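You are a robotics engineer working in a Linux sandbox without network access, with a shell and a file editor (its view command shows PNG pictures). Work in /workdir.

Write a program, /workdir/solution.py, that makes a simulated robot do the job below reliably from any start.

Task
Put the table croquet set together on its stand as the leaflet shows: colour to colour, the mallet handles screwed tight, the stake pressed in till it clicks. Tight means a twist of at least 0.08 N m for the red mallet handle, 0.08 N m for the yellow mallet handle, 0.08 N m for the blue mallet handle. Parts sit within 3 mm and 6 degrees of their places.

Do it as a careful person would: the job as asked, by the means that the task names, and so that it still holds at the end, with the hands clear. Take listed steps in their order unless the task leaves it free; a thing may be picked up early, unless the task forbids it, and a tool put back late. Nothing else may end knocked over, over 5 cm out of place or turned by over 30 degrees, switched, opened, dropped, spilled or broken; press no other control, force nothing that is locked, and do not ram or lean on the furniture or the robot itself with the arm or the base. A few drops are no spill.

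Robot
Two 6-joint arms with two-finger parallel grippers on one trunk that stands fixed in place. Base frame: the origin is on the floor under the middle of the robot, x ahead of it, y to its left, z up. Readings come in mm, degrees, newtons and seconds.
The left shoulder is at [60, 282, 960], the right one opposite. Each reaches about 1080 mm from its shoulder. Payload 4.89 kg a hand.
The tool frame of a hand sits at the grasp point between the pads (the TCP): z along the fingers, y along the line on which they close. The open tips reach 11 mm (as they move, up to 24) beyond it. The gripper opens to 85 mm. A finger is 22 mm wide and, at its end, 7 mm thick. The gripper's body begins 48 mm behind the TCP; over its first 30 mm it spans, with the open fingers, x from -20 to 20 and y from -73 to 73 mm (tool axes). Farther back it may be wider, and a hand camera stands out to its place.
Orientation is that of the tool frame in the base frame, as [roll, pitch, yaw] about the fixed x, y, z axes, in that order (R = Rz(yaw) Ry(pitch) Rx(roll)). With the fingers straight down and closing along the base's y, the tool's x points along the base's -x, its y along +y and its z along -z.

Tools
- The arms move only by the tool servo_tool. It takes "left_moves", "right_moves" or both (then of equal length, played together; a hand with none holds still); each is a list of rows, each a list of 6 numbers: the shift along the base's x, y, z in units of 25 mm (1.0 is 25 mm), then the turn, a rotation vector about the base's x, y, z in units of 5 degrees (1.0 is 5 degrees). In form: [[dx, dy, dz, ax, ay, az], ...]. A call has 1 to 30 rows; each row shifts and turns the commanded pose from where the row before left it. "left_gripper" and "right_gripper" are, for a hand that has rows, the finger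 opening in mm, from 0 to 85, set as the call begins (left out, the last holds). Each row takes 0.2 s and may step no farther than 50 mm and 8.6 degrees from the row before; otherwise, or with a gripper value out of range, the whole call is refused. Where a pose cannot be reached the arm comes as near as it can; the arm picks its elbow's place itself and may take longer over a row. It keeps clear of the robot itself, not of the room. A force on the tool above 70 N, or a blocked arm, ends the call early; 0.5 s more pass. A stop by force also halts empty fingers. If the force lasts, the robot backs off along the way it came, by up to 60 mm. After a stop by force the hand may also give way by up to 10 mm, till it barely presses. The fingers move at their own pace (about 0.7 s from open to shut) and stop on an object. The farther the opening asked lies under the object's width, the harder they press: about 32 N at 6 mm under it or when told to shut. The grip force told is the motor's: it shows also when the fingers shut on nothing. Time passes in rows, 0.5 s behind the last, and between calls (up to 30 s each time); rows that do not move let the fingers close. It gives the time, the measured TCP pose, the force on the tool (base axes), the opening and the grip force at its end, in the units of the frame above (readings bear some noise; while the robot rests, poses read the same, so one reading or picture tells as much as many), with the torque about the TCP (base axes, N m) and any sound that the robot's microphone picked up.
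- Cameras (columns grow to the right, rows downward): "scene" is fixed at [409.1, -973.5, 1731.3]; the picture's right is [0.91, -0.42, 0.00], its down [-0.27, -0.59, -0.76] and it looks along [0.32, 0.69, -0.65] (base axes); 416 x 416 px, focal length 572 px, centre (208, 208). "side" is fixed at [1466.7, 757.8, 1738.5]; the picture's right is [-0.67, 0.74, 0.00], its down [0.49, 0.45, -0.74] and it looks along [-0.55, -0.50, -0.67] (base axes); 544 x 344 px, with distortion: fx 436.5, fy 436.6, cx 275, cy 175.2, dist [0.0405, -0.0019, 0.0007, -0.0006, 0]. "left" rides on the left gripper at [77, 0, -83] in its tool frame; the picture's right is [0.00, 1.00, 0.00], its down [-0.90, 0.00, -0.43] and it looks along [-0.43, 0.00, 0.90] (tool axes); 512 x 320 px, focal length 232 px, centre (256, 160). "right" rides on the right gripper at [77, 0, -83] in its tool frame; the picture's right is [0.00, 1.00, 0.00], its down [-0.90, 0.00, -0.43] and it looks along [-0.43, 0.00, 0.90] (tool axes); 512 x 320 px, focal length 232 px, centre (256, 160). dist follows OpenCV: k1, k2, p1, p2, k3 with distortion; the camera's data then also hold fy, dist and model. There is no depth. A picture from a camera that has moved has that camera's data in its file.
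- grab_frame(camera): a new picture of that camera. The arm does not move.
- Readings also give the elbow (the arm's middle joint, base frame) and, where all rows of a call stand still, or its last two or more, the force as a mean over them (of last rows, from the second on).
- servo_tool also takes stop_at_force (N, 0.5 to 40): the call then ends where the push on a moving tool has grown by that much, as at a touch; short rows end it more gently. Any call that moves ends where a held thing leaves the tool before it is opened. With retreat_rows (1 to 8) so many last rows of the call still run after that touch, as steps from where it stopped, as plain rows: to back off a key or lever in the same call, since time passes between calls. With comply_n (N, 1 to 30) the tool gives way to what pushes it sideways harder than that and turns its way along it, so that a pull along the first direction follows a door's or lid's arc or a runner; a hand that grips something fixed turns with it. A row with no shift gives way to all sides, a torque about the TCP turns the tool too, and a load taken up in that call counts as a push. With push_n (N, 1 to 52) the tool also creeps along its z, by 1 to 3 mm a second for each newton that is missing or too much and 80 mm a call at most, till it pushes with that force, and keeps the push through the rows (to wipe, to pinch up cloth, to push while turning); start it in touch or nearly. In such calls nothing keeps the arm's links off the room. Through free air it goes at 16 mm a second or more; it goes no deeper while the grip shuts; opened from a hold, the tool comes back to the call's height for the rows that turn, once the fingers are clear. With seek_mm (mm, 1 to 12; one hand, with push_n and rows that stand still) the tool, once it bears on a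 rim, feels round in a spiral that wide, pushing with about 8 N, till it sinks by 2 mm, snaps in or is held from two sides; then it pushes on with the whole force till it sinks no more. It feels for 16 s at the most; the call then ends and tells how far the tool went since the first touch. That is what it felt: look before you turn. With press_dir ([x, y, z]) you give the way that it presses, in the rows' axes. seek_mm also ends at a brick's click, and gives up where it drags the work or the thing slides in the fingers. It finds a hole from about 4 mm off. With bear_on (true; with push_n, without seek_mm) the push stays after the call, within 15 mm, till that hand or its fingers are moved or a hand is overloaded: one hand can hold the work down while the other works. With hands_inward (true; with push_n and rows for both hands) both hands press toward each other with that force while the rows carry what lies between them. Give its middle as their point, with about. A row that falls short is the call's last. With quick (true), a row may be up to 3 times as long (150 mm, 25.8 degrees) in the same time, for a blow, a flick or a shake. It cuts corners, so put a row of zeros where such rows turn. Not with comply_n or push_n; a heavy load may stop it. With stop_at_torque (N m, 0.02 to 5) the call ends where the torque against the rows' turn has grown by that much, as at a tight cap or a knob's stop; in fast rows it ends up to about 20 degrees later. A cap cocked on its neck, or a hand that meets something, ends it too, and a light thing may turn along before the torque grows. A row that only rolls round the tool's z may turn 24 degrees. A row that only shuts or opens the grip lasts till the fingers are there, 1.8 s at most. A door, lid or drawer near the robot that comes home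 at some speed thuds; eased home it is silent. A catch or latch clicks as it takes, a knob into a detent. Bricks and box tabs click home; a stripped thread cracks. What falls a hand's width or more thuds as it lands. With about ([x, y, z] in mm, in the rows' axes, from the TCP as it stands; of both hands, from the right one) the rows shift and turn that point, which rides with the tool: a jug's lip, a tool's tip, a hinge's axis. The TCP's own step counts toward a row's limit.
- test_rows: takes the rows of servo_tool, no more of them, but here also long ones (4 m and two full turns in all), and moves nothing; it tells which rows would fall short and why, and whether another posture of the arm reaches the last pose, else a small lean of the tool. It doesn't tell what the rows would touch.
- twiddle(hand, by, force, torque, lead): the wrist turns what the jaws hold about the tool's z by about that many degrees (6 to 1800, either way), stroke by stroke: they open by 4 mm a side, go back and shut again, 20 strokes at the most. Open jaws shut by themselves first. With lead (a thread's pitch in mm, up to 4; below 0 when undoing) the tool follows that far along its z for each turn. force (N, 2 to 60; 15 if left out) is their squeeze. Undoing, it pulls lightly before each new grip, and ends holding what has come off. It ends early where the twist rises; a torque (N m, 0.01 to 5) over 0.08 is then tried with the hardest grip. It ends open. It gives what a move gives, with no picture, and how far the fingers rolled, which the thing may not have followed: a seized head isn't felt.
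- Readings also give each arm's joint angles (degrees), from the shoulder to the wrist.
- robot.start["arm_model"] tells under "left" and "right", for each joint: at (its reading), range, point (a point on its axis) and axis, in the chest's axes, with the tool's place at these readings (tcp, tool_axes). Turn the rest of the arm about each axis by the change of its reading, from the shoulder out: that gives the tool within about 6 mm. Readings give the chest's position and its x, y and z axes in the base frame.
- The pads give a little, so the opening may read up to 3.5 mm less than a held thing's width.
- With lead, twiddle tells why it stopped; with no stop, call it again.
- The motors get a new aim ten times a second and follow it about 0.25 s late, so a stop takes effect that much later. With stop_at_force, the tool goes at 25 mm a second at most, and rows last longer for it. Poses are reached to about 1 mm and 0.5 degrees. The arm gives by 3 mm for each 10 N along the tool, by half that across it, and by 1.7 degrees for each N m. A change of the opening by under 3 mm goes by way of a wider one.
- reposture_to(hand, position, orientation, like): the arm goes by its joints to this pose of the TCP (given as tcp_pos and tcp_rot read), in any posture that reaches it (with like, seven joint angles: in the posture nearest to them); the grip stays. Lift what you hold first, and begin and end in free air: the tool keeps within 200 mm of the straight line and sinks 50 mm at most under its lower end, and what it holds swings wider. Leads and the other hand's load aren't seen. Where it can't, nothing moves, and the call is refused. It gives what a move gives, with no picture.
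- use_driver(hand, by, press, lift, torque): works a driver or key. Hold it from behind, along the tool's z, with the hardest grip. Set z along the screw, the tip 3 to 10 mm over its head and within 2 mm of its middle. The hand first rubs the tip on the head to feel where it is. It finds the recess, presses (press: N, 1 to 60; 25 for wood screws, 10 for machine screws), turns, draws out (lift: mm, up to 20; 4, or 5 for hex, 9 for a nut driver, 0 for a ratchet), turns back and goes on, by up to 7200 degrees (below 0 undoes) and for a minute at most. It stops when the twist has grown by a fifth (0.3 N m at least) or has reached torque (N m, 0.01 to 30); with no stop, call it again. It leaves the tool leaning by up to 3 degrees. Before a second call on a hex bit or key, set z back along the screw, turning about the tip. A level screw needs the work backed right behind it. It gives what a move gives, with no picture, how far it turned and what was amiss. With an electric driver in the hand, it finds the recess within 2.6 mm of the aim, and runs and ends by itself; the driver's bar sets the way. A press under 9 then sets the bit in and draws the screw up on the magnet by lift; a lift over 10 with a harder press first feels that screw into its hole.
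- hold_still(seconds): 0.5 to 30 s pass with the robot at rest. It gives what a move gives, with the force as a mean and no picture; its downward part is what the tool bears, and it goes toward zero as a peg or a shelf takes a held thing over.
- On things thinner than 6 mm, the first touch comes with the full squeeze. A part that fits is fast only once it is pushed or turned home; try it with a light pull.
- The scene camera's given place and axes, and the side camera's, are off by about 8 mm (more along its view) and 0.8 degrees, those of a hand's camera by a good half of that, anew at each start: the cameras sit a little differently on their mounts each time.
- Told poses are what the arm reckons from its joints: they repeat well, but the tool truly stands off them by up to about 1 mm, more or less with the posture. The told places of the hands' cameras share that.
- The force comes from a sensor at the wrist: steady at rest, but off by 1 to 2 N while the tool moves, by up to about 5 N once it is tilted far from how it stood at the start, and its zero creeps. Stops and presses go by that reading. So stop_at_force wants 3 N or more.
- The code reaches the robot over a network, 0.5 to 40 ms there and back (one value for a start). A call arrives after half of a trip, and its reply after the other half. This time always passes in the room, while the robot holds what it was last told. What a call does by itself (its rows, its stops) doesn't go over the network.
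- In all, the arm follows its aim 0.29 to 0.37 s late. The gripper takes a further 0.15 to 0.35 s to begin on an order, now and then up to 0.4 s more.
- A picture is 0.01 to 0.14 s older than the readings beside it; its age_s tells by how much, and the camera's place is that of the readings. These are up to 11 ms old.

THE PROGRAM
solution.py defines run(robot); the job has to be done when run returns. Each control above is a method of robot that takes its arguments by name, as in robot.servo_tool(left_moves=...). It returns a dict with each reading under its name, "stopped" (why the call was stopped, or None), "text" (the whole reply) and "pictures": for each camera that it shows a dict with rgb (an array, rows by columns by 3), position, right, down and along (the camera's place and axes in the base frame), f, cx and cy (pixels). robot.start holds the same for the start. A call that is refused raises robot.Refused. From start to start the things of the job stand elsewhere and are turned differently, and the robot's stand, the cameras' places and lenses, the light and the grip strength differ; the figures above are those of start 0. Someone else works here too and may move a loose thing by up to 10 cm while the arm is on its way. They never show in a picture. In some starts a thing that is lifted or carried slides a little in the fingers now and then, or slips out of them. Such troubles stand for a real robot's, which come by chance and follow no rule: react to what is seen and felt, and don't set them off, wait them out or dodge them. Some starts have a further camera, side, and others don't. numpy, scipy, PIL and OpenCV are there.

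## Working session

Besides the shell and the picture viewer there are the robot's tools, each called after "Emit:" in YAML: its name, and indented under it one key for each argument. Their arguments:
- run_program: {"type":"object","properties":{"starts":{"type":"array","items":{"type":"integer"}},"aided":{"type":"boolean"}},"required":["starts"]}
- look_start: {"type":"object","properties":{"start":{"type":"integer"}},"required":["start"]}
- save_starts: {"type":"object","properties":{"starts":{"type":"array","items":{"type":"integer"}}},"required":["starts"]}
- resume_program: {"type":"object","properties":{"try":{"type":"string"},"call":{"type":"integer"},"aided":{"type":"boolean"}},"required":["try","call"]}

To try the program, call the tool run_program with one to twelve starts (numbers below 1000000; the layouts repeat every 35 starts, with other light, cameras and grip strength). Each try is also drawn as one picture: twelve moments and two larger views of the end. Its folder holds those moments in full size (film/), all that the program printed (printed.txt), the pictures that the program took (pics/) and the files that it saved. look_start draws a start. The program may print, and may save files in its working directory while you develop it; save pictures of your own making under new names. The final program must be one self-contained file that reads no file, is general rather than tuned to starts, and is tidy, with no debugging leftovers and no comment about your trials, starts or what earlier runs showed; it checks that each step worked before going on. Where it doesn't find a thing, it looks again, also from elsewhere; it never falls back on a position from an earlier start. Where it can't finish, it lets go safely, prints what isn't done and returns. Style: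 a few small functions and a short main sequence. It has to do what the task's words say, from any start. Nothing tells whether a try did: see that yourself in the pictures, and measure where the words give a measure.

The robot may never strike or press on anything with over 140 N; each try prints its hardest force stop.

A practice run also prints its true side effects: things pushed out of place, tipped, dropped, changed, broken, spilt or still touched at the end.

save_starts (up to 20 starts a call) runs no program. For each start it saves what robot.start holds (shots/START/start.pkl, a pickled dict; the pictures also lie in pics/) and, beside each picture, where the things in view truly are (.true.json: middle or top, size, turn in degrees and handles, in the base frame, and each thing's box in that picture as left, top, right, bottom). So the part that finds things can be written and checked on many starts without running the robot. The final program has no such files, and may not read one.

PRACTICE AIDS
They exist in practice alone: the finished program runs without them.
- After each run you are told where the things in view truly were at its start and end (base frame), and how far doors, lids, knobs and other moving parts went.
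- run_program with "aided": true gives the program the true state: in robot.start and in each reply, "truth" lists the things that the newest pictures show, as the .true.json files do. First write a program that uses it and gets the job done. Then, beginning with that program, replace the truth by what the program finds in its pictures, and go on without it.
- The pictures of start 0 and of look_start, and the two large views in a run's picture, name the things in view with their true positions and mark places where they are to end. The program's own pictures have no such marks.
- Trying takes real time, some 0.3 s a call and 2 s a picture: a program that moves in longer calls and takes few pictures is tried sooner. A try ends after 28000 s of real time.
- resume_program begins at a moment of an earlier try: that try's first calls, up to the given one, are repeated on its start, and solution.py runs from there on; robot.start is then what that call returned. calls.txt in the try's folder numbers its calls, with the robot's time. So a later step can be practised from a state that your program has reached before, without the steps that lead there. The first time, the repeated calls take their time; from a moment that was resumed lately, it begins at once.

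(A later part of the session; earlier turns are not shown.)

View /workdir/v/m0.png

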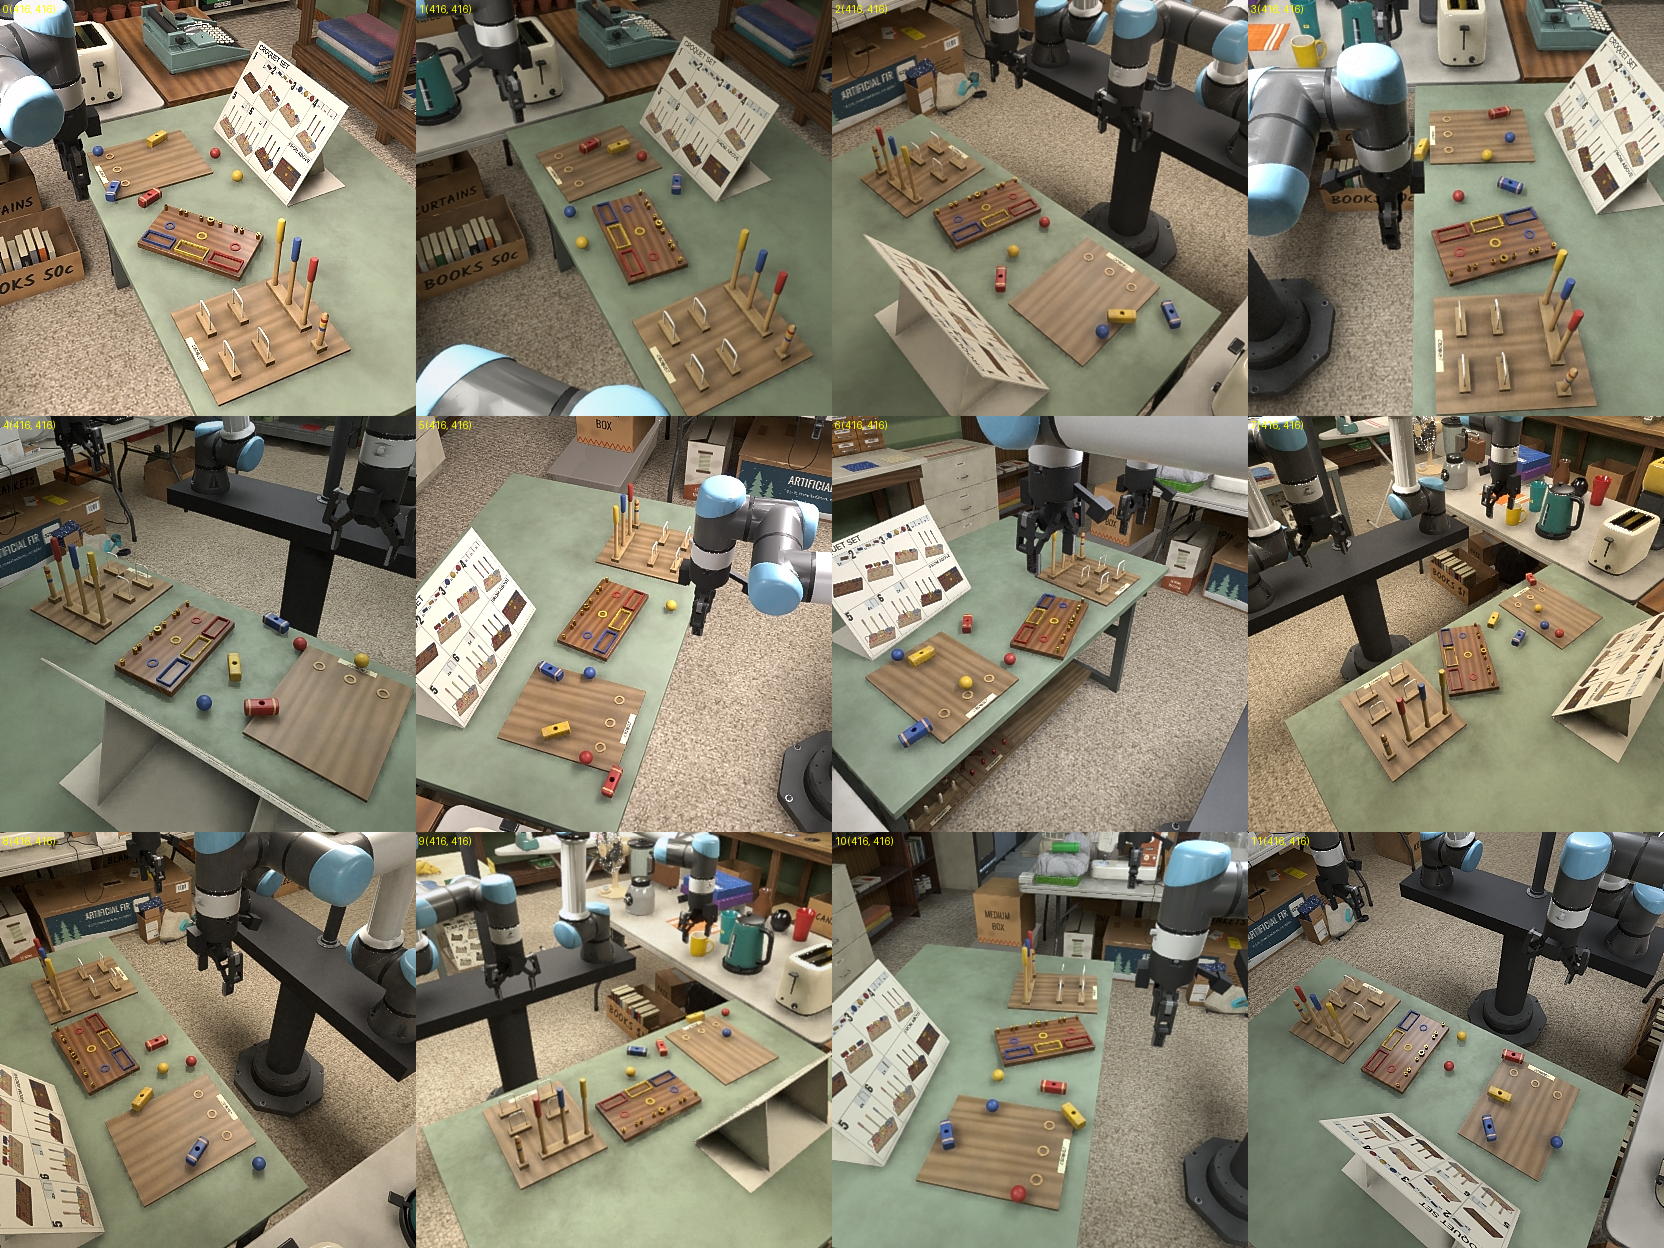

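View /workdir/v/m1.png

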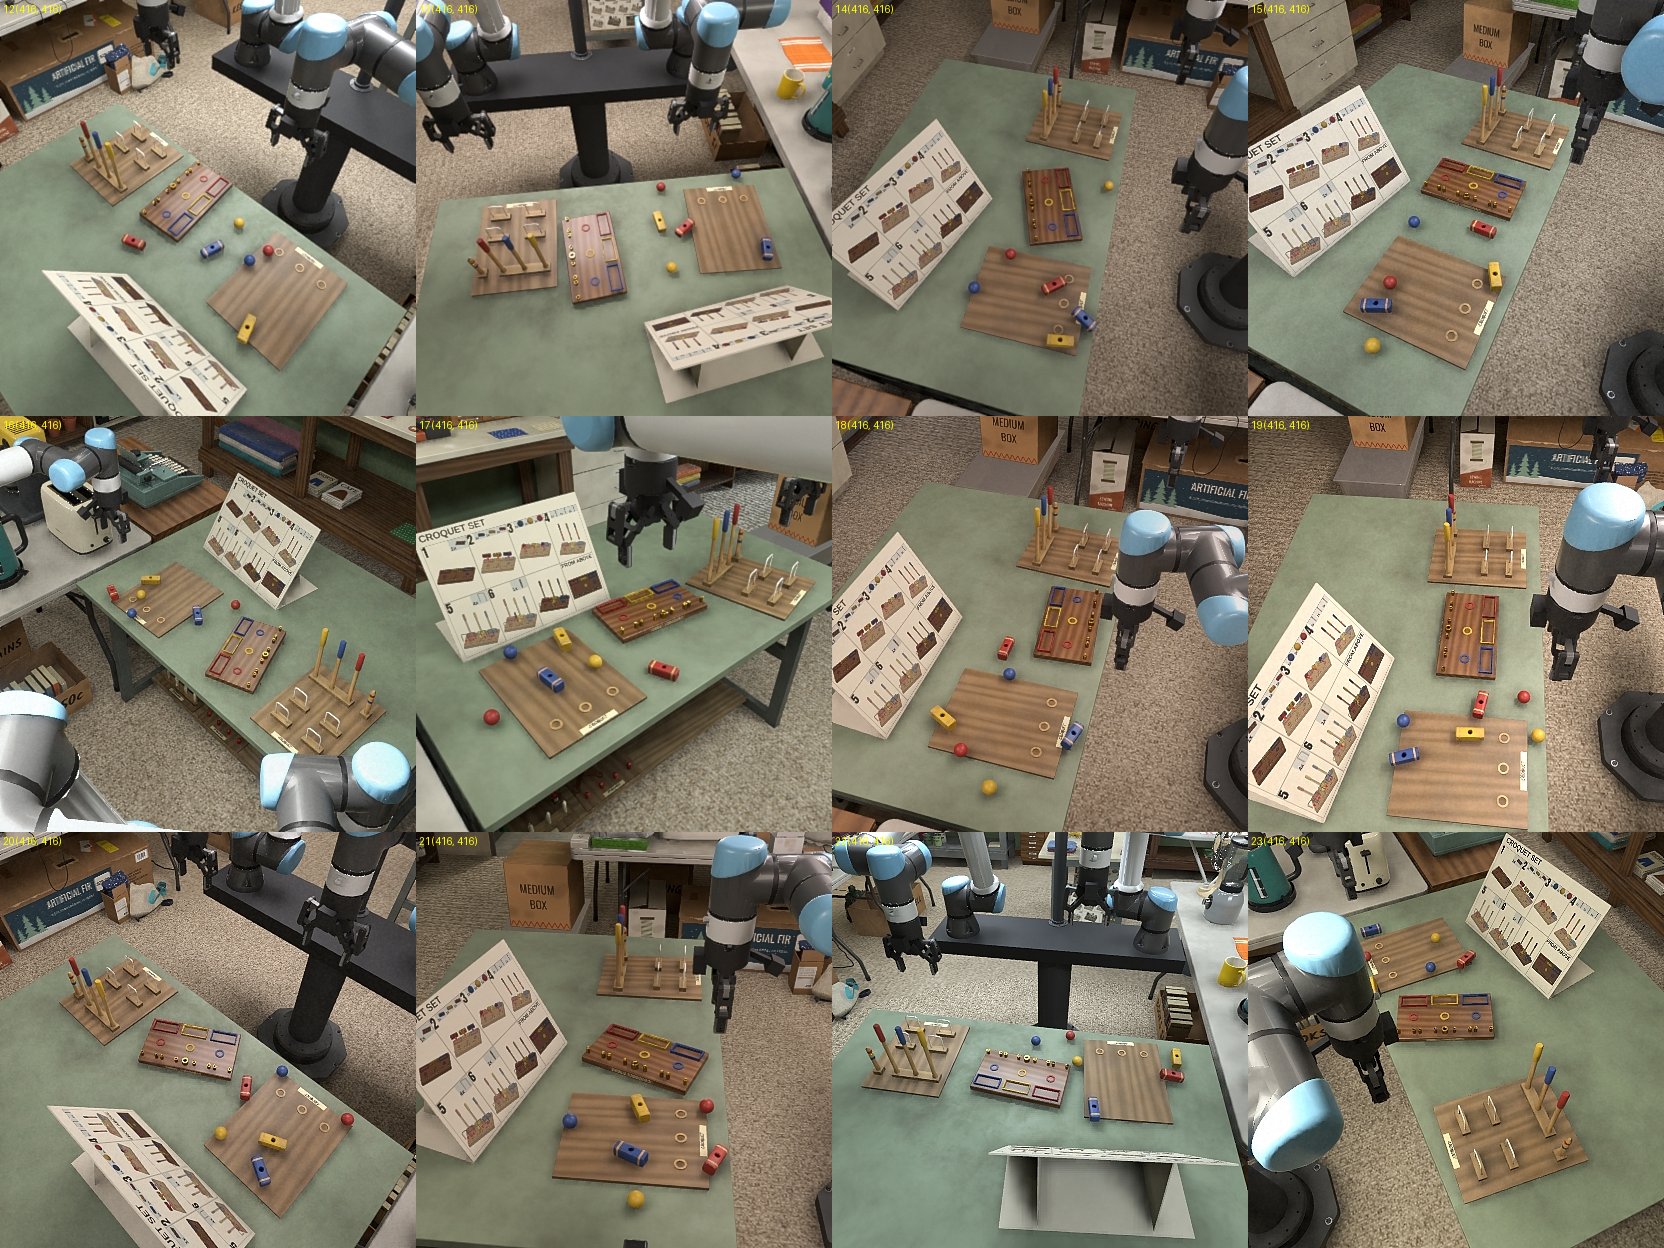

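View /workdir/v/m2.png

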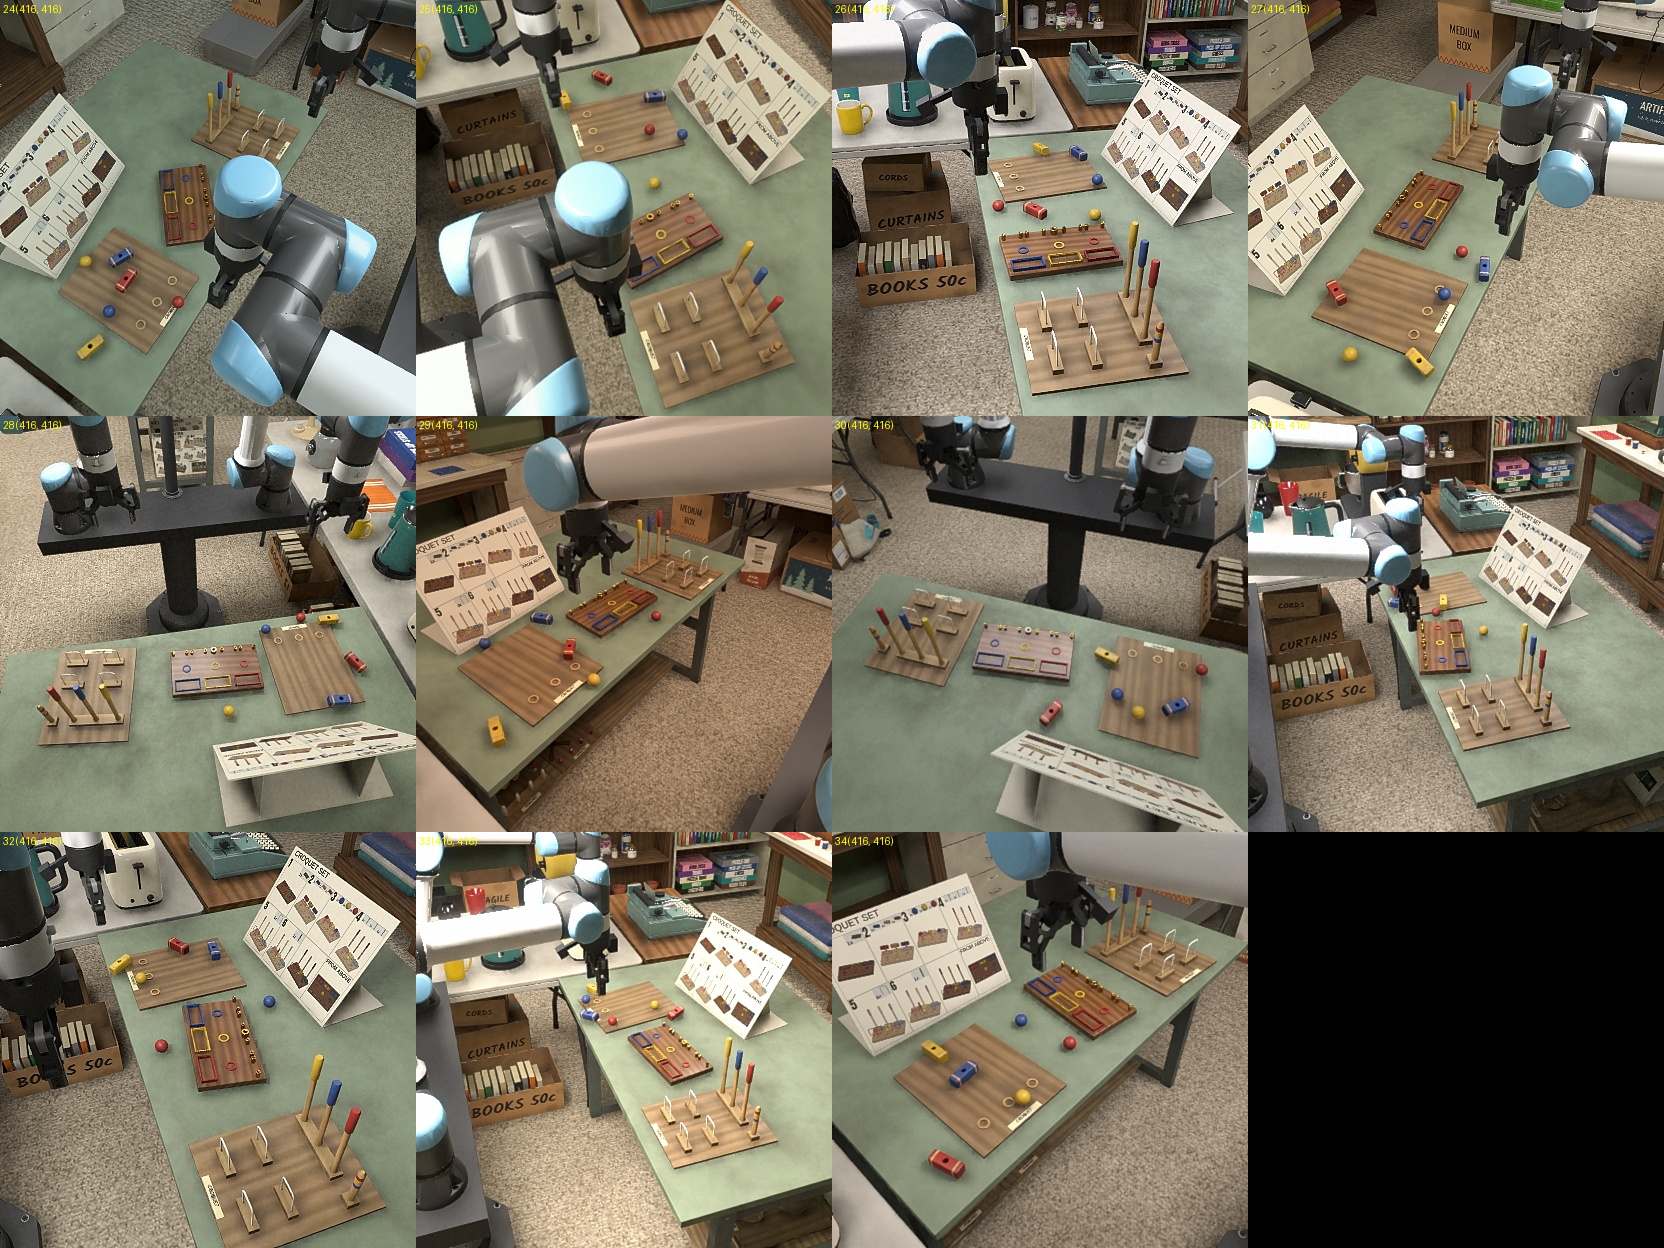

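```bash
cd /workdir; cat > dev/truth.py <<'E'
import json,glob,pickle
def truth(s):
    d={}
    for f in sorted(glob.glob(f'/workdir/shots/{s%35}/pics/*.true.json')):
        for t in json.load(open(f))['things']:
            d[(t['name'],tuple(t['centre']))]=t
    return [t for k,t in sorted(d.items())]
def start(s): return pickle.load(open(f'/workdir/shots/{s}/start.pkl','rb'))
E
python3 -c "
import sys; sys.path.insert(0,'dev')
from truth import *
for s in range(35):
    T=truth(s); g=lambda n:[t for t in T if n in t['name']]
    f=lambda t:'(%d,%d,%d|%d%s)'%(*t['centre'],t['yaw'],'/T%d'%t['tilt'] if t['tilt'] else '')
    st=start(s)
    print(s,len(T),'stand',f(g('stand')[0]),'stake',f(g('stake')[0]),'H',*[f(t) for t in g('head')],'B',*['(%d,%d,%d)'%tuple(t['centre']) for t in g('ball')],'bd',*[f(t) for t in g('board')])
for s in range(35):
    st=start(s); print(s,st['left_tcp_pos'],st['right_tcp_pos'],st['chest position'],list(st['pictures']),round(st['pictures']['left']['f']),round(st['pictures']['right']['f']), st['pictures']['left']['rgb'].shape)
"
```

```text
0 16 stand (824,-45,758|130) stake (913,-427,803|-90) H (688,221,761|56) (769,160,753|22) (884,404,761|-156) B (703,411,764) (1013,270,756) (1022,144,756) bd (825,320,746|-90)
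1 15 stand (750,47,758|85) stake (865,-380,803|-90) H (936,167,753|56) (785,426,761|-166) (859,381,761|-176) B (626,196,756) (899,308,764) (613,81,756) bd
2 16 stand (752,-17,758|-14) stake (865,-380,803|-90) H (680,555,753|-124) (889,187,753|45) (770,477,761|133) B (835,471,764) (673,133,756) (805,145,756) bd (775,370,746|-90)
3 16 stand (773,-136,758|15) stake (865,-480,803|-90) H (838,51,753|-29) (845,354,761|17) (603,200,757|74/T21) B (861,233,764) (697,16,756) (787,160,764) bd (775,-390,751|-90)
4 16 stand (804,2,758|3) stake (851,-375,803|-89) H (602,151,753|79) (863,255,761|127) (792,148,753|-143) B (915,154,756) (643,235,756) (625,373,764) bd (775,370,746|-90)
5 15 stand (861,96,758|82) stake (902,-334,803|-93) H (926,327,761|-14) (674,565,758|85/T8) (843,488,761|-142) B (827,303,764) (749,532,764) (692,-5,756) bd
6 16 stand (697,-27,758|-71) stake (865,-430,803|-90) H (681,464,758|-101/T8) (888,133,753|-46) (864,310,761|86) B (914,349,764) (684,169,756) (703,304,764) bd (775,-340,751|-90)
7 16 stand (747,29,758|150) stake (865,-330,803|-90) H (799,224,753|107) (612,500,759|149/T10) (680,218,753|-63) B (824,328,764) (882,335,764) (752,378,764) bd (775,420,746|-90)
8 16 stand (848,8,758|94) stake (865,-380,803|-90) H (756,440,761|27) (679,79,753|-1) (802,240,760|-149/T15) B (649,540,756) (629,195,756) (709,176,756) bd (764,367,746|-91)
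9 16 stand (861,108,758|90) stake (858,-279,803|-92) H (650,215,753|-135) (680,294,753|-23) (613,501,758|-100/T17) B (750,522,764) (647,617,756) (725,137,756) bd (775,470,746|-90)
10 16 stand (807,97,758|28) stake (923,-266,803|-84) H (949,480,761|-60) (742,281,753|2) (679,369,761|-45) B (874,381,764) (756,583,764) (894,272,756) bd (825,470,746|-90)
11 16 stand (830,-30,758|-179) stake (915,-380,803|-90) H (926,315,761|-138) (689,271,761|-78) (824,295,761|95) B (868,486,764) (817,119,756) (702,95,756) bd (825,-290,751|-90)
12 16 stand (729,-120,758|5) stake (841,-479,803|-91) H (804,59,753|-16) (943,-119,753|-68) (908,273,761|16) B (763,160,764) (704,178,764) (688,57,756) bd (775,270,746|-90)
13 16 stand (840,-14,758|6) stake (865,-330,803|-90) H (886,500,761|167) (786,276,758|-55/T8) (754,202,753|-172) B (599,494,756) (623,229,756) (910,211,756) bd (775,-240,751|-90)
14 15 stand (829,168,758|111) stake (908,-284,803|-93) H (662,496,761|-28/T13) (756,428,761|42) (709,564,761|10) B (960,488,764) (895,369,764) (666,57,756) bd
15 16 stand (801,6,758|-178) stake (865,-380,803|-90) H (840,451,761|25) (715,141,753|-1) (633,267,761|-61) B (889,200,756) (844,389,764) (799,530,756) bd (775,-290,751|-90)
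16 16 stand (836,50,758|21) stake (915,-330,803|-90) H (827,270,758|-124/T8) (687,542,758|-110/T9) (821,506,761|-41) B (671,414,764) (956,225,756) (749,465,764) bd (820,413,746|-87)
17 16 stand (855,36,758|-96) stake (882,-355,803|-77) H (784,387,761|6) (656,175,753|24) (883,292,761|-14) B (916,412,764) (772,530,756) (766,282,764) bd (774,-287,751|-77)
18 16 stand (749,127,758|-86) stake (898,-282,803|-93) H (660,480,758|-106/T13) (891,264,753|-92) (964,518,761|154) B (853,353,764) (892,588,764) (803,651,756) bd (825,470,746|-90)
19 16 stand (783,12,758|90) stake (865,-380,803|-90) H (905,367,761|-161) (740,223,758|79/T8) (761,301,761|4) B (921,284,764) (635,192,756) (601,288,756) bd (775,370,746|-90)
20 16 stand (748,-28,758|121) stake (856,-431,803|-90) H (879,343,761|-120) (736,175,757|34/T9) (805,320,761|-65) B (631,215,764) (628,420,764) (878,214,764) bd (767,-341,751|-90)
21 16 stand (818,112,758|158) stake (915,-380,803|-90) H (828,431,761|155) (663,427,759|-116/T13) (819,302,761|112) B (961,357,764) (676,284,764) (811,534,756) bd (825,370,746|-90)
22 16 stand (819,2,758|-95) stake (865,-430,803|-90) H (906,220,761|10) (750,445,758|-90/T9) (672,467,753|177) B (667,20,756) (624,129,756) (735,161,756) bd (775,-340,751|-90)
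23 16 stand (763,85,758|-23) stake (846,-388,803|-96) H (679,520,753|-3) (909,259,761|-154) (607,272,757|81/T21) B (794,271,764) (627,397,764) (858,385,764) bd (765,-290,751|-96)
24 15 stand (790,6,758|-50) stake (865,-430,803|-90) H (844,258,761|-112) (789,302,761|92) (757,485,753|75) B (773,394,764) (636,281,764) (918,319,764) bd
25 16 stand (755,-43,758|-168) stake (865,-380,803|-90) H (904,421,761|171) (775,560,753|-51) (639,495,758|-89/T9) B (927,252,764) (843,297,764) (794,119,756) bd (775,-290,751|-90)
26 16 stand (743,41,758|-178) stake (843,-330,803|-91) H (905,501,761|110) (716,220,753|-51) (796,551,759|106/T11) B (918,330,764) (623,254,756) (866,168,756) bd (784,419,746|-84)
27 16 stand (852,59,758|90) stake (865,-380,803|-90) H (604,195,753|109) (900,416,761|-31) (634,502,758|-21/T14) B (660,317,764) (678,167,756) (783,545,756) bd (775,370,746|-90)
28 16 stand (801,31,758|-94) stake (889,-442,803|-97) H (965,361,761|-97) (852,458,758|26/T11) (682,436,761|88) B (688,219,764) (656,351,756) (942,43,756) bd (825,320,746|-90)
29 16 stand (777,28,758|86) stake (843,-380,803|-91) H (908,213,753|-156) (732,267,761|127) (671,550,753|155) B (941,392,756) (637,-8,756) (607,310,756) bd (775,370,746|-90)
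30 16 stand (759,57,758|-82) stake (868,-328,803|-89) H (816,476,761|127) (919,178,753|157) (716,282,758|-110/T9) B (825,329,764) (688,535,764) (860,386,764) bd (775,420,746|-90)
31 16 stand (692,39,758|-104) stake (845,-381,803|-92) H (619,322,759|-44/T11) (638,419,761|89) (775,276,761|-107) B (745,396,764) (733,228,756) (845,70,756) bd (780,370,746|-88)
32 16 stand (833,19,758|81) stake (915,-430,803|-90) H (936,361,761|-97) (845,417,761|119) (667,387,760|-151/T11) B (999,107,756) (694,48,756) (706,302,764) bd (825,320,746|-90)
33 16 stand (796,-64,758|100) stake (865,-480,803|-90) H (615,218,759|-50/T12) (905,137,758|-153/T13) (679,384,758|-74/T8) B (630,316,764) (677,151,764) (852,200,764) bd (774,255,746|-82)
34 16 stand (791,10,758|-8) stake (846,-389,803|-95) H (802,386,761|-84) (662,546,753|14) (905,387,761|-178) B (838,174,756) (696,156,756) (661,349,764) bd (765,-291,751|-95)
0 [545.4, 287.4, 1054.1] [531.7, -177.6, 1130.5] [-0.1, -0.1, 960.0] ['scene', 'right', 'left', 'side'] 232 232 (320, 512, 3)
1 [526.2, 192.2, 1114.3] [395.4, -605.7, 1088.6] [-0.2, -0.2, 960.1] ['scene', 'right', 'left', 'side'] 232 232 (320, 512, 3)
2 [607.2, 297.1, 1104.1] [544.3, -134.4, 1042.7] [-0.1, -0.1, 960.0] ['scene', 'right', 'left', 'side'] 232 232 (320, 512, 3)
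3 [542.4, 141.7, 1110.2] [568.3, -284.4, 1036.9] [-0.2, 0.1, 960.2] ['scene', 'right', 'left', 'side'] 232 232 (320, 512, 3)
4 [688.4, 325.2, 1051.3] [679.4, -374.5, 1059.8] [0.2, 0.1, 960.1] ['scene', 'right', 'left', 'side'] 232 232 (320, 512, 3)
5 [557.8, 331.3, 1105.2] [407.2, -578.9, 1061.8] [-0.2, 0.0, 960.0] ['scene', 'right', 'left', 'side'] 232 232 (320, 512, 3)
6 [510.0, 231.0, 1128.7] [581.3, -215.9, 1026.7] [0.0, 0.1, 960.0] ['scene', 'right', 'left', 'side'] 232 232 (320, 512, 3)
7 [581.9, 312.2, 1105.4] [511.2, -229.6, 1130.8] [-0.0, 0.1, 960.0] ['scene', 'right', 'left', 'side'] 232 232 (320, 512, 3)
8 [620.5, 288.7, 1117.8] [525.1, -195.0, 1092.0] [0.1, -0.0, 959.9] ['scene', 'right', 'left', 'side'] 232 232 (320, 512, 3)
9 [589.5, 485.8, 1067.7] [547.5, -120.2, 1047.1] [0.1, -0.0, 960.0] ['scene', 'right', 'left', 'side'] 232 232 (320, 512, 3)
10 [541.1, 358.7, 1044.3] [613.6, -232.8, 1123.2] [-0.0, -0.0, 960.0] ['scene', 'right', 'left', 'side'] 232 232 (320, 512, 3)
11 [630.7, 290.7, 1079.4] [664.9, -326.7, 1043.1] [-0.0, -0.0, 960.0] ['scene', 'right', 'left', 'side'] 232 232 (320, 512, 3)
12 [604.6, 117.7, 1040.4] [613.8, -322.5, 1088.6] [0.1, 0.2, 959.9] ['scene', 'right', 'left', 'side'] 232 232 (320, 512, 3)
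13 [647.8, 288.9, 1038.7] [663.7, -274.5, 1063.1] [-0.1, 0.1, 959.9] ['scene', 'right', 'left', 'side'] 232 232 (320, 512, 3)
14 [522.3, 342.7, 1096.2] [554.1, -84.1, 1106.1] [-0.1, -0.1, 960.0] ['scene', 'right', 'left', 'side'] 232 232 (320, 512, 3)
15 [534.0, 169.8, 1117.0] [619.5, -224.7, 1043.6] [0.0, -0.1, 960.0] ['scene', 'right', 'left', 'side'] 232 232 (320, 512, 3)
16 [658.7, 439.7, 1073.3] [409.2, -574.9, 1068.4] [-0.0, 0.1, 959.9] ['scene', 'right', 'left', 'side'] 232 232 (320, 512, 3)
17 [620.4, 267.5, 1093.4] [614.8, -161.9, 1037.8] [0.1, -0.0, 960.1] ['scene', 'right', 'left', 'side'] 232 232 (320, 512, 3)
18 [579.1, 432.4, 1038.4] [552.8, -93.1, 1124.3] [0.0, -0.0, 960.1] ['scene', 'right', 'left', 'side'] 232 232 (320, 512, 3)
19 [630.7, 282.5, 1125.0] [515.9, -218.3, 1131.4] [0.0, 0.1, 959.9] ['scene', 'right', 'left', 'side'] 232 232 (320, 512, 3)
20 [531.1, 180.8, 1112.4] [507.1, -238.5, 1090.2] [-0.1, 0.2, 960.0] ['scene', 'right', 'left', 'side'] 232 232 (320, 512, 3)
21 [683.6, 342.5, 1045.0] [607.1, -204.4, 1125.6] [-0.1, -0.0, 960.1] ['scene', 'right', 'left', 'side'] 232 232 (320, 512, 3)
22 [540.3, 149.5, 1116.8] [708.4, -299.9, 1028.5] [-0.1, 0.1, 959.9] ['scene', 'right', 'left', 'side'] 232 232 (320, 512, 3)
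23 [607.9, 244.6, 1128.7] [517.9, -214.1, 1091.3] [-0.1, -0.1, 960.0] ['scene', 'right', 'left', 'side'] 232 232 (320, 512, 3)
24 [489.9, 272.8, 1095.4] [528.9, -185.5, 1133.3] [-0.0, 0.1, 960.1] ['scene', 'right', 'left', 'side'] 232 232 (320, 512, 3)
25 [568.6, 198.9, 1084.6] [546.9, -263.7, 1074.8] [-0.1, 0.1, 960.0] ['scene', 'right', 'left', 'side'] 232 232 (320, 512, 3)
26 [632.6, 414.3, 1029.9] [545.8, -126.4, 1114.7] [-0.1, 0.2, 959.9] ['scene', 'right', 'left', 'side'] 232 232 (320, 512, 3)
27 [516.3, 309.1, 1077.5] [536.8, -159.9, 1116.2] [-0.0, -0.0, 959.9] ['scene', 'right', 'left', 'side'] 232 232 (320, 512, 3)
28 [656.5, 350.7, 1117.4] [525.3, -194.5, 1121.8] [-0.0, 0.1, 960.0] ['scene', 'right', 'left', 'side'] 232 232 (320, 512, 3)
29 [592.3, 307.0, 1048.3] [523.7, -200.3, 1059.4] [-0.0, 0.1, 959.9] ['scene', 'right', 'left', 'side'] 232 232 (320, 512, 3)
30 [586.8, 293.1, 1100.8] [517.4, -216.0, 1090.5] [0.1, -0.0, 960.0] ['scene', 'right', 'left', 'side'] 232 232 (320, 512, 3)
31 [708.4, 379.9, 1044.0] [522.3, -203.3, 1039.8] [-0.1, -0.0, 959.9] ['scene', 'right', 'left', 'side'] 232 232 (320, 512, 3)
32 [619.7, 234.8, 1027.6] [496.8, -258.9, 1121.0] [0.2, 0.2, 960.0] ['scene', 'right', 'left', 'side'] 232 232 (320, 512, 3)
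33 [659.3, 315.0, 1087.3] [526.1, -193.7, 1127.9] [0.1, -0.1, 959.9] ['scene', 'right', 'left', 'side'] 232 232 (320, 512, 3)
34 [635.1, 268.8, 1081.9] [702.0, -334.1, 1048.6] [-0.1, -0.1, 959.9] ['scene', 'right', 'left', 'side'] 232 232 (320, 512, 3)
```

```bash
cd /workdir; cat > solution.py <<'E'
import numpy as np, os, pickle
from scipy.spatial.transform import Rotation as Rot
DOWN=np.diag([-1.,1,-1])
def run(robot):
    print(os.getcwd(), os.listdir('.'), [m for m in dir(robot) if m[0]!='_'])
    S=dict(robot.start)
    def pose(h): return np.array(S[h+'_tcp_pos']), Rot.from_euler('xyz',S[h+'_tcp_rot'],degrees=True).as_matrix()
    def go(h,p,R,**kw):
        p0,R0=pose(h); d=np.array(p)-p0; w=Rot.from_matrix(R@R0.T).as_rotvec(degrees=True)
        n=int(max(1,np.ceil(np.linalg.norm(d)/40),np.ceil(np.linalg.norm(w)/8)))
        r=robot.servo_tool(**{h+'_moves':[list(d/n/25)+list(w/n/5)]*n},**kw); S.update(r)
        print(h,p,'->',r[h+'_tcp_pos'],r[h+'_tcp_rot'],r['stopped'],list(r.get('pictures',{})),r['t'])
        return r
    def ori(yaw=0,pitch=0): return Rot.from_euler('z',yaw,degrees=True).as_matrix()@Rot.from_euler('y',pitch,degrees=True).as_matrix()@DOWN
    def snap(h):
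        r=robot.grab_frame(camera=h); return r
    r=go('left',[850,250,1000],ori(0,-35)); print(r['text']); print(r.keys())
    r=snap('left'); print(r['text']); print(r.keys())
    for y in (130,250,370):
      for z in (1000,880):
        go('left',[1000,y,z],ori(0,-35)); snap('left')
    go('left',[800,300,1000],ori(0,0))
    go('left',[824,-45,950],ori(0,0)); snap('left')
    go('left',[900,-45,900],ori(0,25)); snap('left')
    go('left',[824,-45,840],ori(40,0)); snap('left')
    go('left',[769,160,840],ori(22,0)); snap('left')
    go('left',[769,160,790],ori(22,0)); snap('left')
    go('left',[700,300,1000],ori(0,0))
    go('right',[760,-340,1000],ori(0,0)); snap('right')
    go('right',[760,-340,880],ori(0,0)); snap('right')
    go('right',[830,-340,880],ori(0,-45)); snap('right')
E
```

```text
(no output)
```

Emit:
run_program:
  starts: [0]

```text
start 0: the program ran to its end; ended at 31 s after 32 calls; force stops 0; side effects: none; picture: runs/004_start0/film.png
truly, at the start (base frame, mm): croquet stand middle [824.0, -45.0, 758.0], turned 130.0 degrees; red mallet head middle [769.0, 160.0, 753.0], turned 22.0 degrees; red croquet ball middle [1013.0, 270.0, 756.0], turned 105.0 degrees; yellow mallet head middle [884.0, 404.0, 761.0], turned -156.0 degrees; yellow croquet ball middle [1022.0, 144.0, 756.0], turned 107.0 degrees; blue mallet head middle [688.0, 221.0, 761.0], turned 56.0 degrees; blue croquet ball middle [703.0, 411.0, 764.0], turned 45.0 degrees; wire hoop middle [727.0, -282.0, 782.0], turned -90.0 degrees; wire hoop middle [802.0, -282.0, 782.0], turned -90.0 degrees; wire hoop middle [727.0, -392.0, 782.0], turned -90.0 degrees; wire hoop middle [802.0, -392.0, 782.0], turned -90.0 degrees; red mallet handle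 middle [913.0, -367.0, 849.0], turned -90.0 degrees; yellow mallet handle middle [914.0, -247.0, 849.0], turned -90.0 degrees; blue mallet handle middle [914.0, -307.0, 849.0], turned -90.0 degrees; striped stake middle [913.0, -427.0, 803.0], turned -90.0 degrees; croquet parts board middle [825.0, 320.0, 746.0], turned -90.0 degrees
truly, at the end (base frame, mm): croquet stand middle [824.0, -45.0, 758.0], turned 130.0 degrees; red mallet head middle [769.0, 160.0, 753.0], turned 22.0 degrees; red croquet ball middle [1013.0, 270.0, 756.0], turned 105.0 degrees; yellow mallet head middle [884.0, 404.0, 761.0], turned -156.0 degrees; yellow croquet ball middle [1022.0, 144.0, 756.0], turned 107.0 degrees; blue mallet head middle [688.0, 221.0, 761.0], turned 56.0 degrees; blue croquet ball middle [703.0, 411.0, 764.0], turned 45.0 degrees; wire hoop middle [727.0, -282.0, 782.0], turned -90.0 degrees; wire hoop middle [802.0, -282.0, 782.0], turned -90.0 degrees; wire hoop middle [727.0, -392.0, 782.0], turned -90.0 degrees; wire hoop middle [802.0, -392.0, 782.0], turned -90.0 degrees; red mallet handle middle [913.0, -367.0, 849.0], turned -90.0 degrees; yellow mallet handle middle [914.0, -247.0, 849.0], turned -90.0 degrees; blue mallet handle middle [914.0, -307.0, 849.0], turned -90.0 degrees; striped stake middle [913.0, -427.0, 803.0], turned -90.0 degrees; croquet parts board middle [823.0, -337.0, 751.0], turned -90.0 degrees
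eft_tcp_pos: [850.4, 249.4, 999.5]
left_tcp_rot: [-179.8, 34.6, -179.7]
left_force: [0.1, -0.1, 0.2]
left_moment: [0.01, 0.07, 0.01]
left_opening: 85.2
left_finger_force: 0.0
left_joint angles: [3.2, 32.6, 0.0, 84.2, 151.3, 91.8, 2.9]
left_elbow: [288.2, 400.0, 1318.0]
right_tcp_pos: [531.8, -177.7, 1130.6]
right_tcp_rot: [180.0, 0.0, 180.0]
right_force: [0.1, -0.2, 0.0]
right_moment: [0.0, 0.01, -0.01]
right_opening: 85.2
right_finger_force: 0.0
right_joint angles: [12.6, 2.9, 0.0, 88.9, 91.8, 90.0, 12.6]
right_elbow: [79.1, -409.0, 1384.1]
left joints allow a turn about the tool's z of: [170.0, -170.0]
chest position: [0.0, -0.1, 960.0]
chest axes: [[1.0, -0.0001, -0.0001], [0.0001, 1.0, 0.0], [0.0001, 0.0, 1.0]]
dict_keys(['stopped', 'text', 't', 'left_tcp_pos', 'left_tcp_rot', 'left_force', 'left_moment', 'left_opening', 'left_finger_force', 'left_joint angles', 'left_elbow', 'right_tcp_pos', 'right_tcp_rot', 'right_force', 'right_moment', 'right_opening', 'right_finger_force', 'right_joint angles', 'right_elbow', "left joints allow a turn about the tool's z of", 'chest position', 'chest axes', 'pictures'])
taken
dict_keys(['stopped', 'text', 'taken', 'pictures'])
left [1000, 130, 1000] -> [999.3, 130.2, 1000.1] [179.7, 35.1, 179.6] None [] 4.1
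left [1000, 130, 880] -> [1000.1, 130.2, 880.4] [179.8, 35.3, 179.7] None [] 5.6
left [1000, 250, 1000] -> [1000.3, 249.8, 999.9] [-179.6, 35.0, -179.6] None [] 7.4
left [1000, 250, 880] -> [1000.4, 250.7, 878.9] [179.8, 35.0, -179.9] None [] 8.9
left [1000, 370, 1000] -> [999.6, 370.2, 1000.5] [-179.8, 35.1, 180.0] None [] 10.6
left [1000, 370, 880] -> [999.9, 370.0, 880.5] [-179.9, 35.1, 179.9] None [] 12.2
left [800, 300, 1000] -> [799.5, 300.1, 999.8] [179.7, 0.1, -180.0] None [] 14.3
left [824, -45, 950] -> [823.2, -44.6, 950.2] [180.0, 0.1, -179.9] None [] 16.8
left [900, -45, 900] -> [823.3, -43.8, 950.3] [-179.9, 0.0, -179.9] None [] 17.8
left [824, -45, 840] -> [823.4, -44.4, 839.5] [-179.9, -0.1, -140.0] None [] 19.6
left [769, 160, 840] -> [769.1, 159.5, 840.1] [-179.7, 0.2, -158.0] None [] 21.5
left [769, 160, 790] -> [768.6, 160.1, 790.0] [179.7, -0.2, -158.0] None [] 22.7
left [700, 300, 1000] -> [700.0, 300.4, 1000.0] [-179.8, 0.3, 179.9] None [] 24.8
right [760, -340, 1000] -> [759.6, -339.8, 1000.2] [179.9, -0.1, 180.0] None [] 27.1
right [760, -340, 880] -> [760.4, -340.0, 879.3] [180.0, 0.0, 180.0] None [] 28.7
right [830, -340, 880] -> [829.8, -340.0, 880.7] [179.9, 45.0, 179.9] None [] 30.6
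```

```bash
cd /workdir; ls runs/004_start0 runs/004_start0/pics; head -c 1200 runs/004_start0/printed.txt; cat runs/004_start0/calls.txt | cut -c1-200 | head -8; cat > dev/mont.py <<'E'
import sys
from PIL import Image, ImageDraw
def mont(files,out,cols=2,scale=1.5,rot=False,crop=None):
    ims=[]
    for f in files:
        im=Image.open(f).convert('RGB') if isinstance(f,str) else Image.fromarray(f)
        if crop: im=im.crop(crop)
        if rot: im=im.rotate(180)
        im=im.resize((int(im.width*scale),int(im.height*scale)),Image.LANCZOS)
        if isinstance(f,str): ImageDraw.Draw(im).text((3,3),f.split('/')[-1],fill=(255,255,0))
        ims.append(im)
    w=max(i.width for i in ims); h=max(i.height for i in ims)
    W=Image.new('RGB',(w*cols,h*((len(ims)+cols-1)//cols)))
    for k,im in enumerate(ims): W.paste(im,((k%cols)*w,(k//cols)*h))
    W.save(out)
if __name__=='__main__':
    mont(sys.argv[4:],sys.argv[1],int(sys.argv[2]),float(sys.argv[3]))
E
```

```text
runs/004_start0:
calls.txt
film
film.png
pics
printed.txt
solution.py

runs/004_start0/pics:
000_left.json
000_left.png
000_right.json
000_right.png
000_scene.json
000_scene.png
000_side.json
000_side.png
002_left.json
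002_left.png
004_left.json
004_left.png
007_left.json
007_left.png
009_left.json
009_left.png
011_left.json
011_left.png
013_left.json
013_left.png
016_left.json
016_left.png
020_left.json
020_left.png
022_left.json
022_left.png
024_left.json
024_left.png
026_left.json
026_left.png
029_left.json
029_left.png
032_right.json
032_right.png
035_right.json
035_right.png
037_right.json
037_right.png
/workdir/runs/004_start0 ['.link', 'solution.py', 'printed.txt', 'pics'] ['Refused', 'start']
left [850, 250, 1000] -> [850.4, 249.4, 999.5] [-179.8, 34.6, -179.7] None [] 2.3
t: 2.3
left_tcp_pos: [850.4, 249.4, 999.5]
left_tcp_rot: [-179.8, 34.6, -179.7]
left_force: [0.1, -0.1, 0.2]
left_moment: [0.01, 0.07, 0.01]
left_opening: 85.2
left_finger_force: 0.0
left_joint angles: [3.2, 32.6, 0.0, 84.2, 151.3, 91.8, 2.9]
left_elbow: [288.2, 400.0, 1318.0]
right_tcp_pos: [531.8, -177.7, 1130.6]
right_tcp_rot: [180.0, 0.0, 180.0]
right_force: [0.1, -0.2, 0.0]
right_moment: [0.0, 0.01, -0.01]
right_opening: 85.2
right_finger_force: 0.0
right_joint angles: [12.6, 2.9, 0.0, 88.9, 91.8, 90.0, 12.6]
right_elbow: [79.1, -409.0, 1384.1]
left joints allow a turn about the tool's z of: [170.0, -170.0]
chest position: [0.0, -0.1, 960.0]
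chest axes: [[1.0, -0.0001, -0.0001], [0.0001, 1.0, 0.0], [0.0001, 0.0, 1.0]]
dict_keys(['stopped', 'text', 't', 'left_tcp_pos', 'left_tcp_rot', 'left_force', 'left_moment', 'left_opening', 'left_finger_force', 'left_joint angles', 'left_elbow', 'right_tcp_pos', 'right_tcp_rot', 'right_force', 'right_moment', 'right_opening', 'right_finger_force', 'right_joint angles1 2.3 s servo_tool
2 2.4 s grab_frame
3 4.1 s servo_tool
4 4.1 s grab_frame
5 5.6 s servo_tool
6 5.7 s grab_frame
7 7.4 s servo_tool
8 7.4 s grab_frame
```

```bash
cd /workdir; python3 -c "
import sys; sys.path.insert(0,'dev')
from mont import *
p='runs/004_start0/pics/'
mont([p+f'{i:03d}_left.png' for i in (2,4,7,9,11,13)],'v/a.png',2,1.8,True)
mont([p+f'{i:03d}_left.png' for i in (16,20,22,24,26,29)],'v/b.png',2,1.8)
mont([p+f'{i:03d}_right.png' for i in (32,35,37)],'v/c.png',2,1.8)
"
```

```text
(no output)
```

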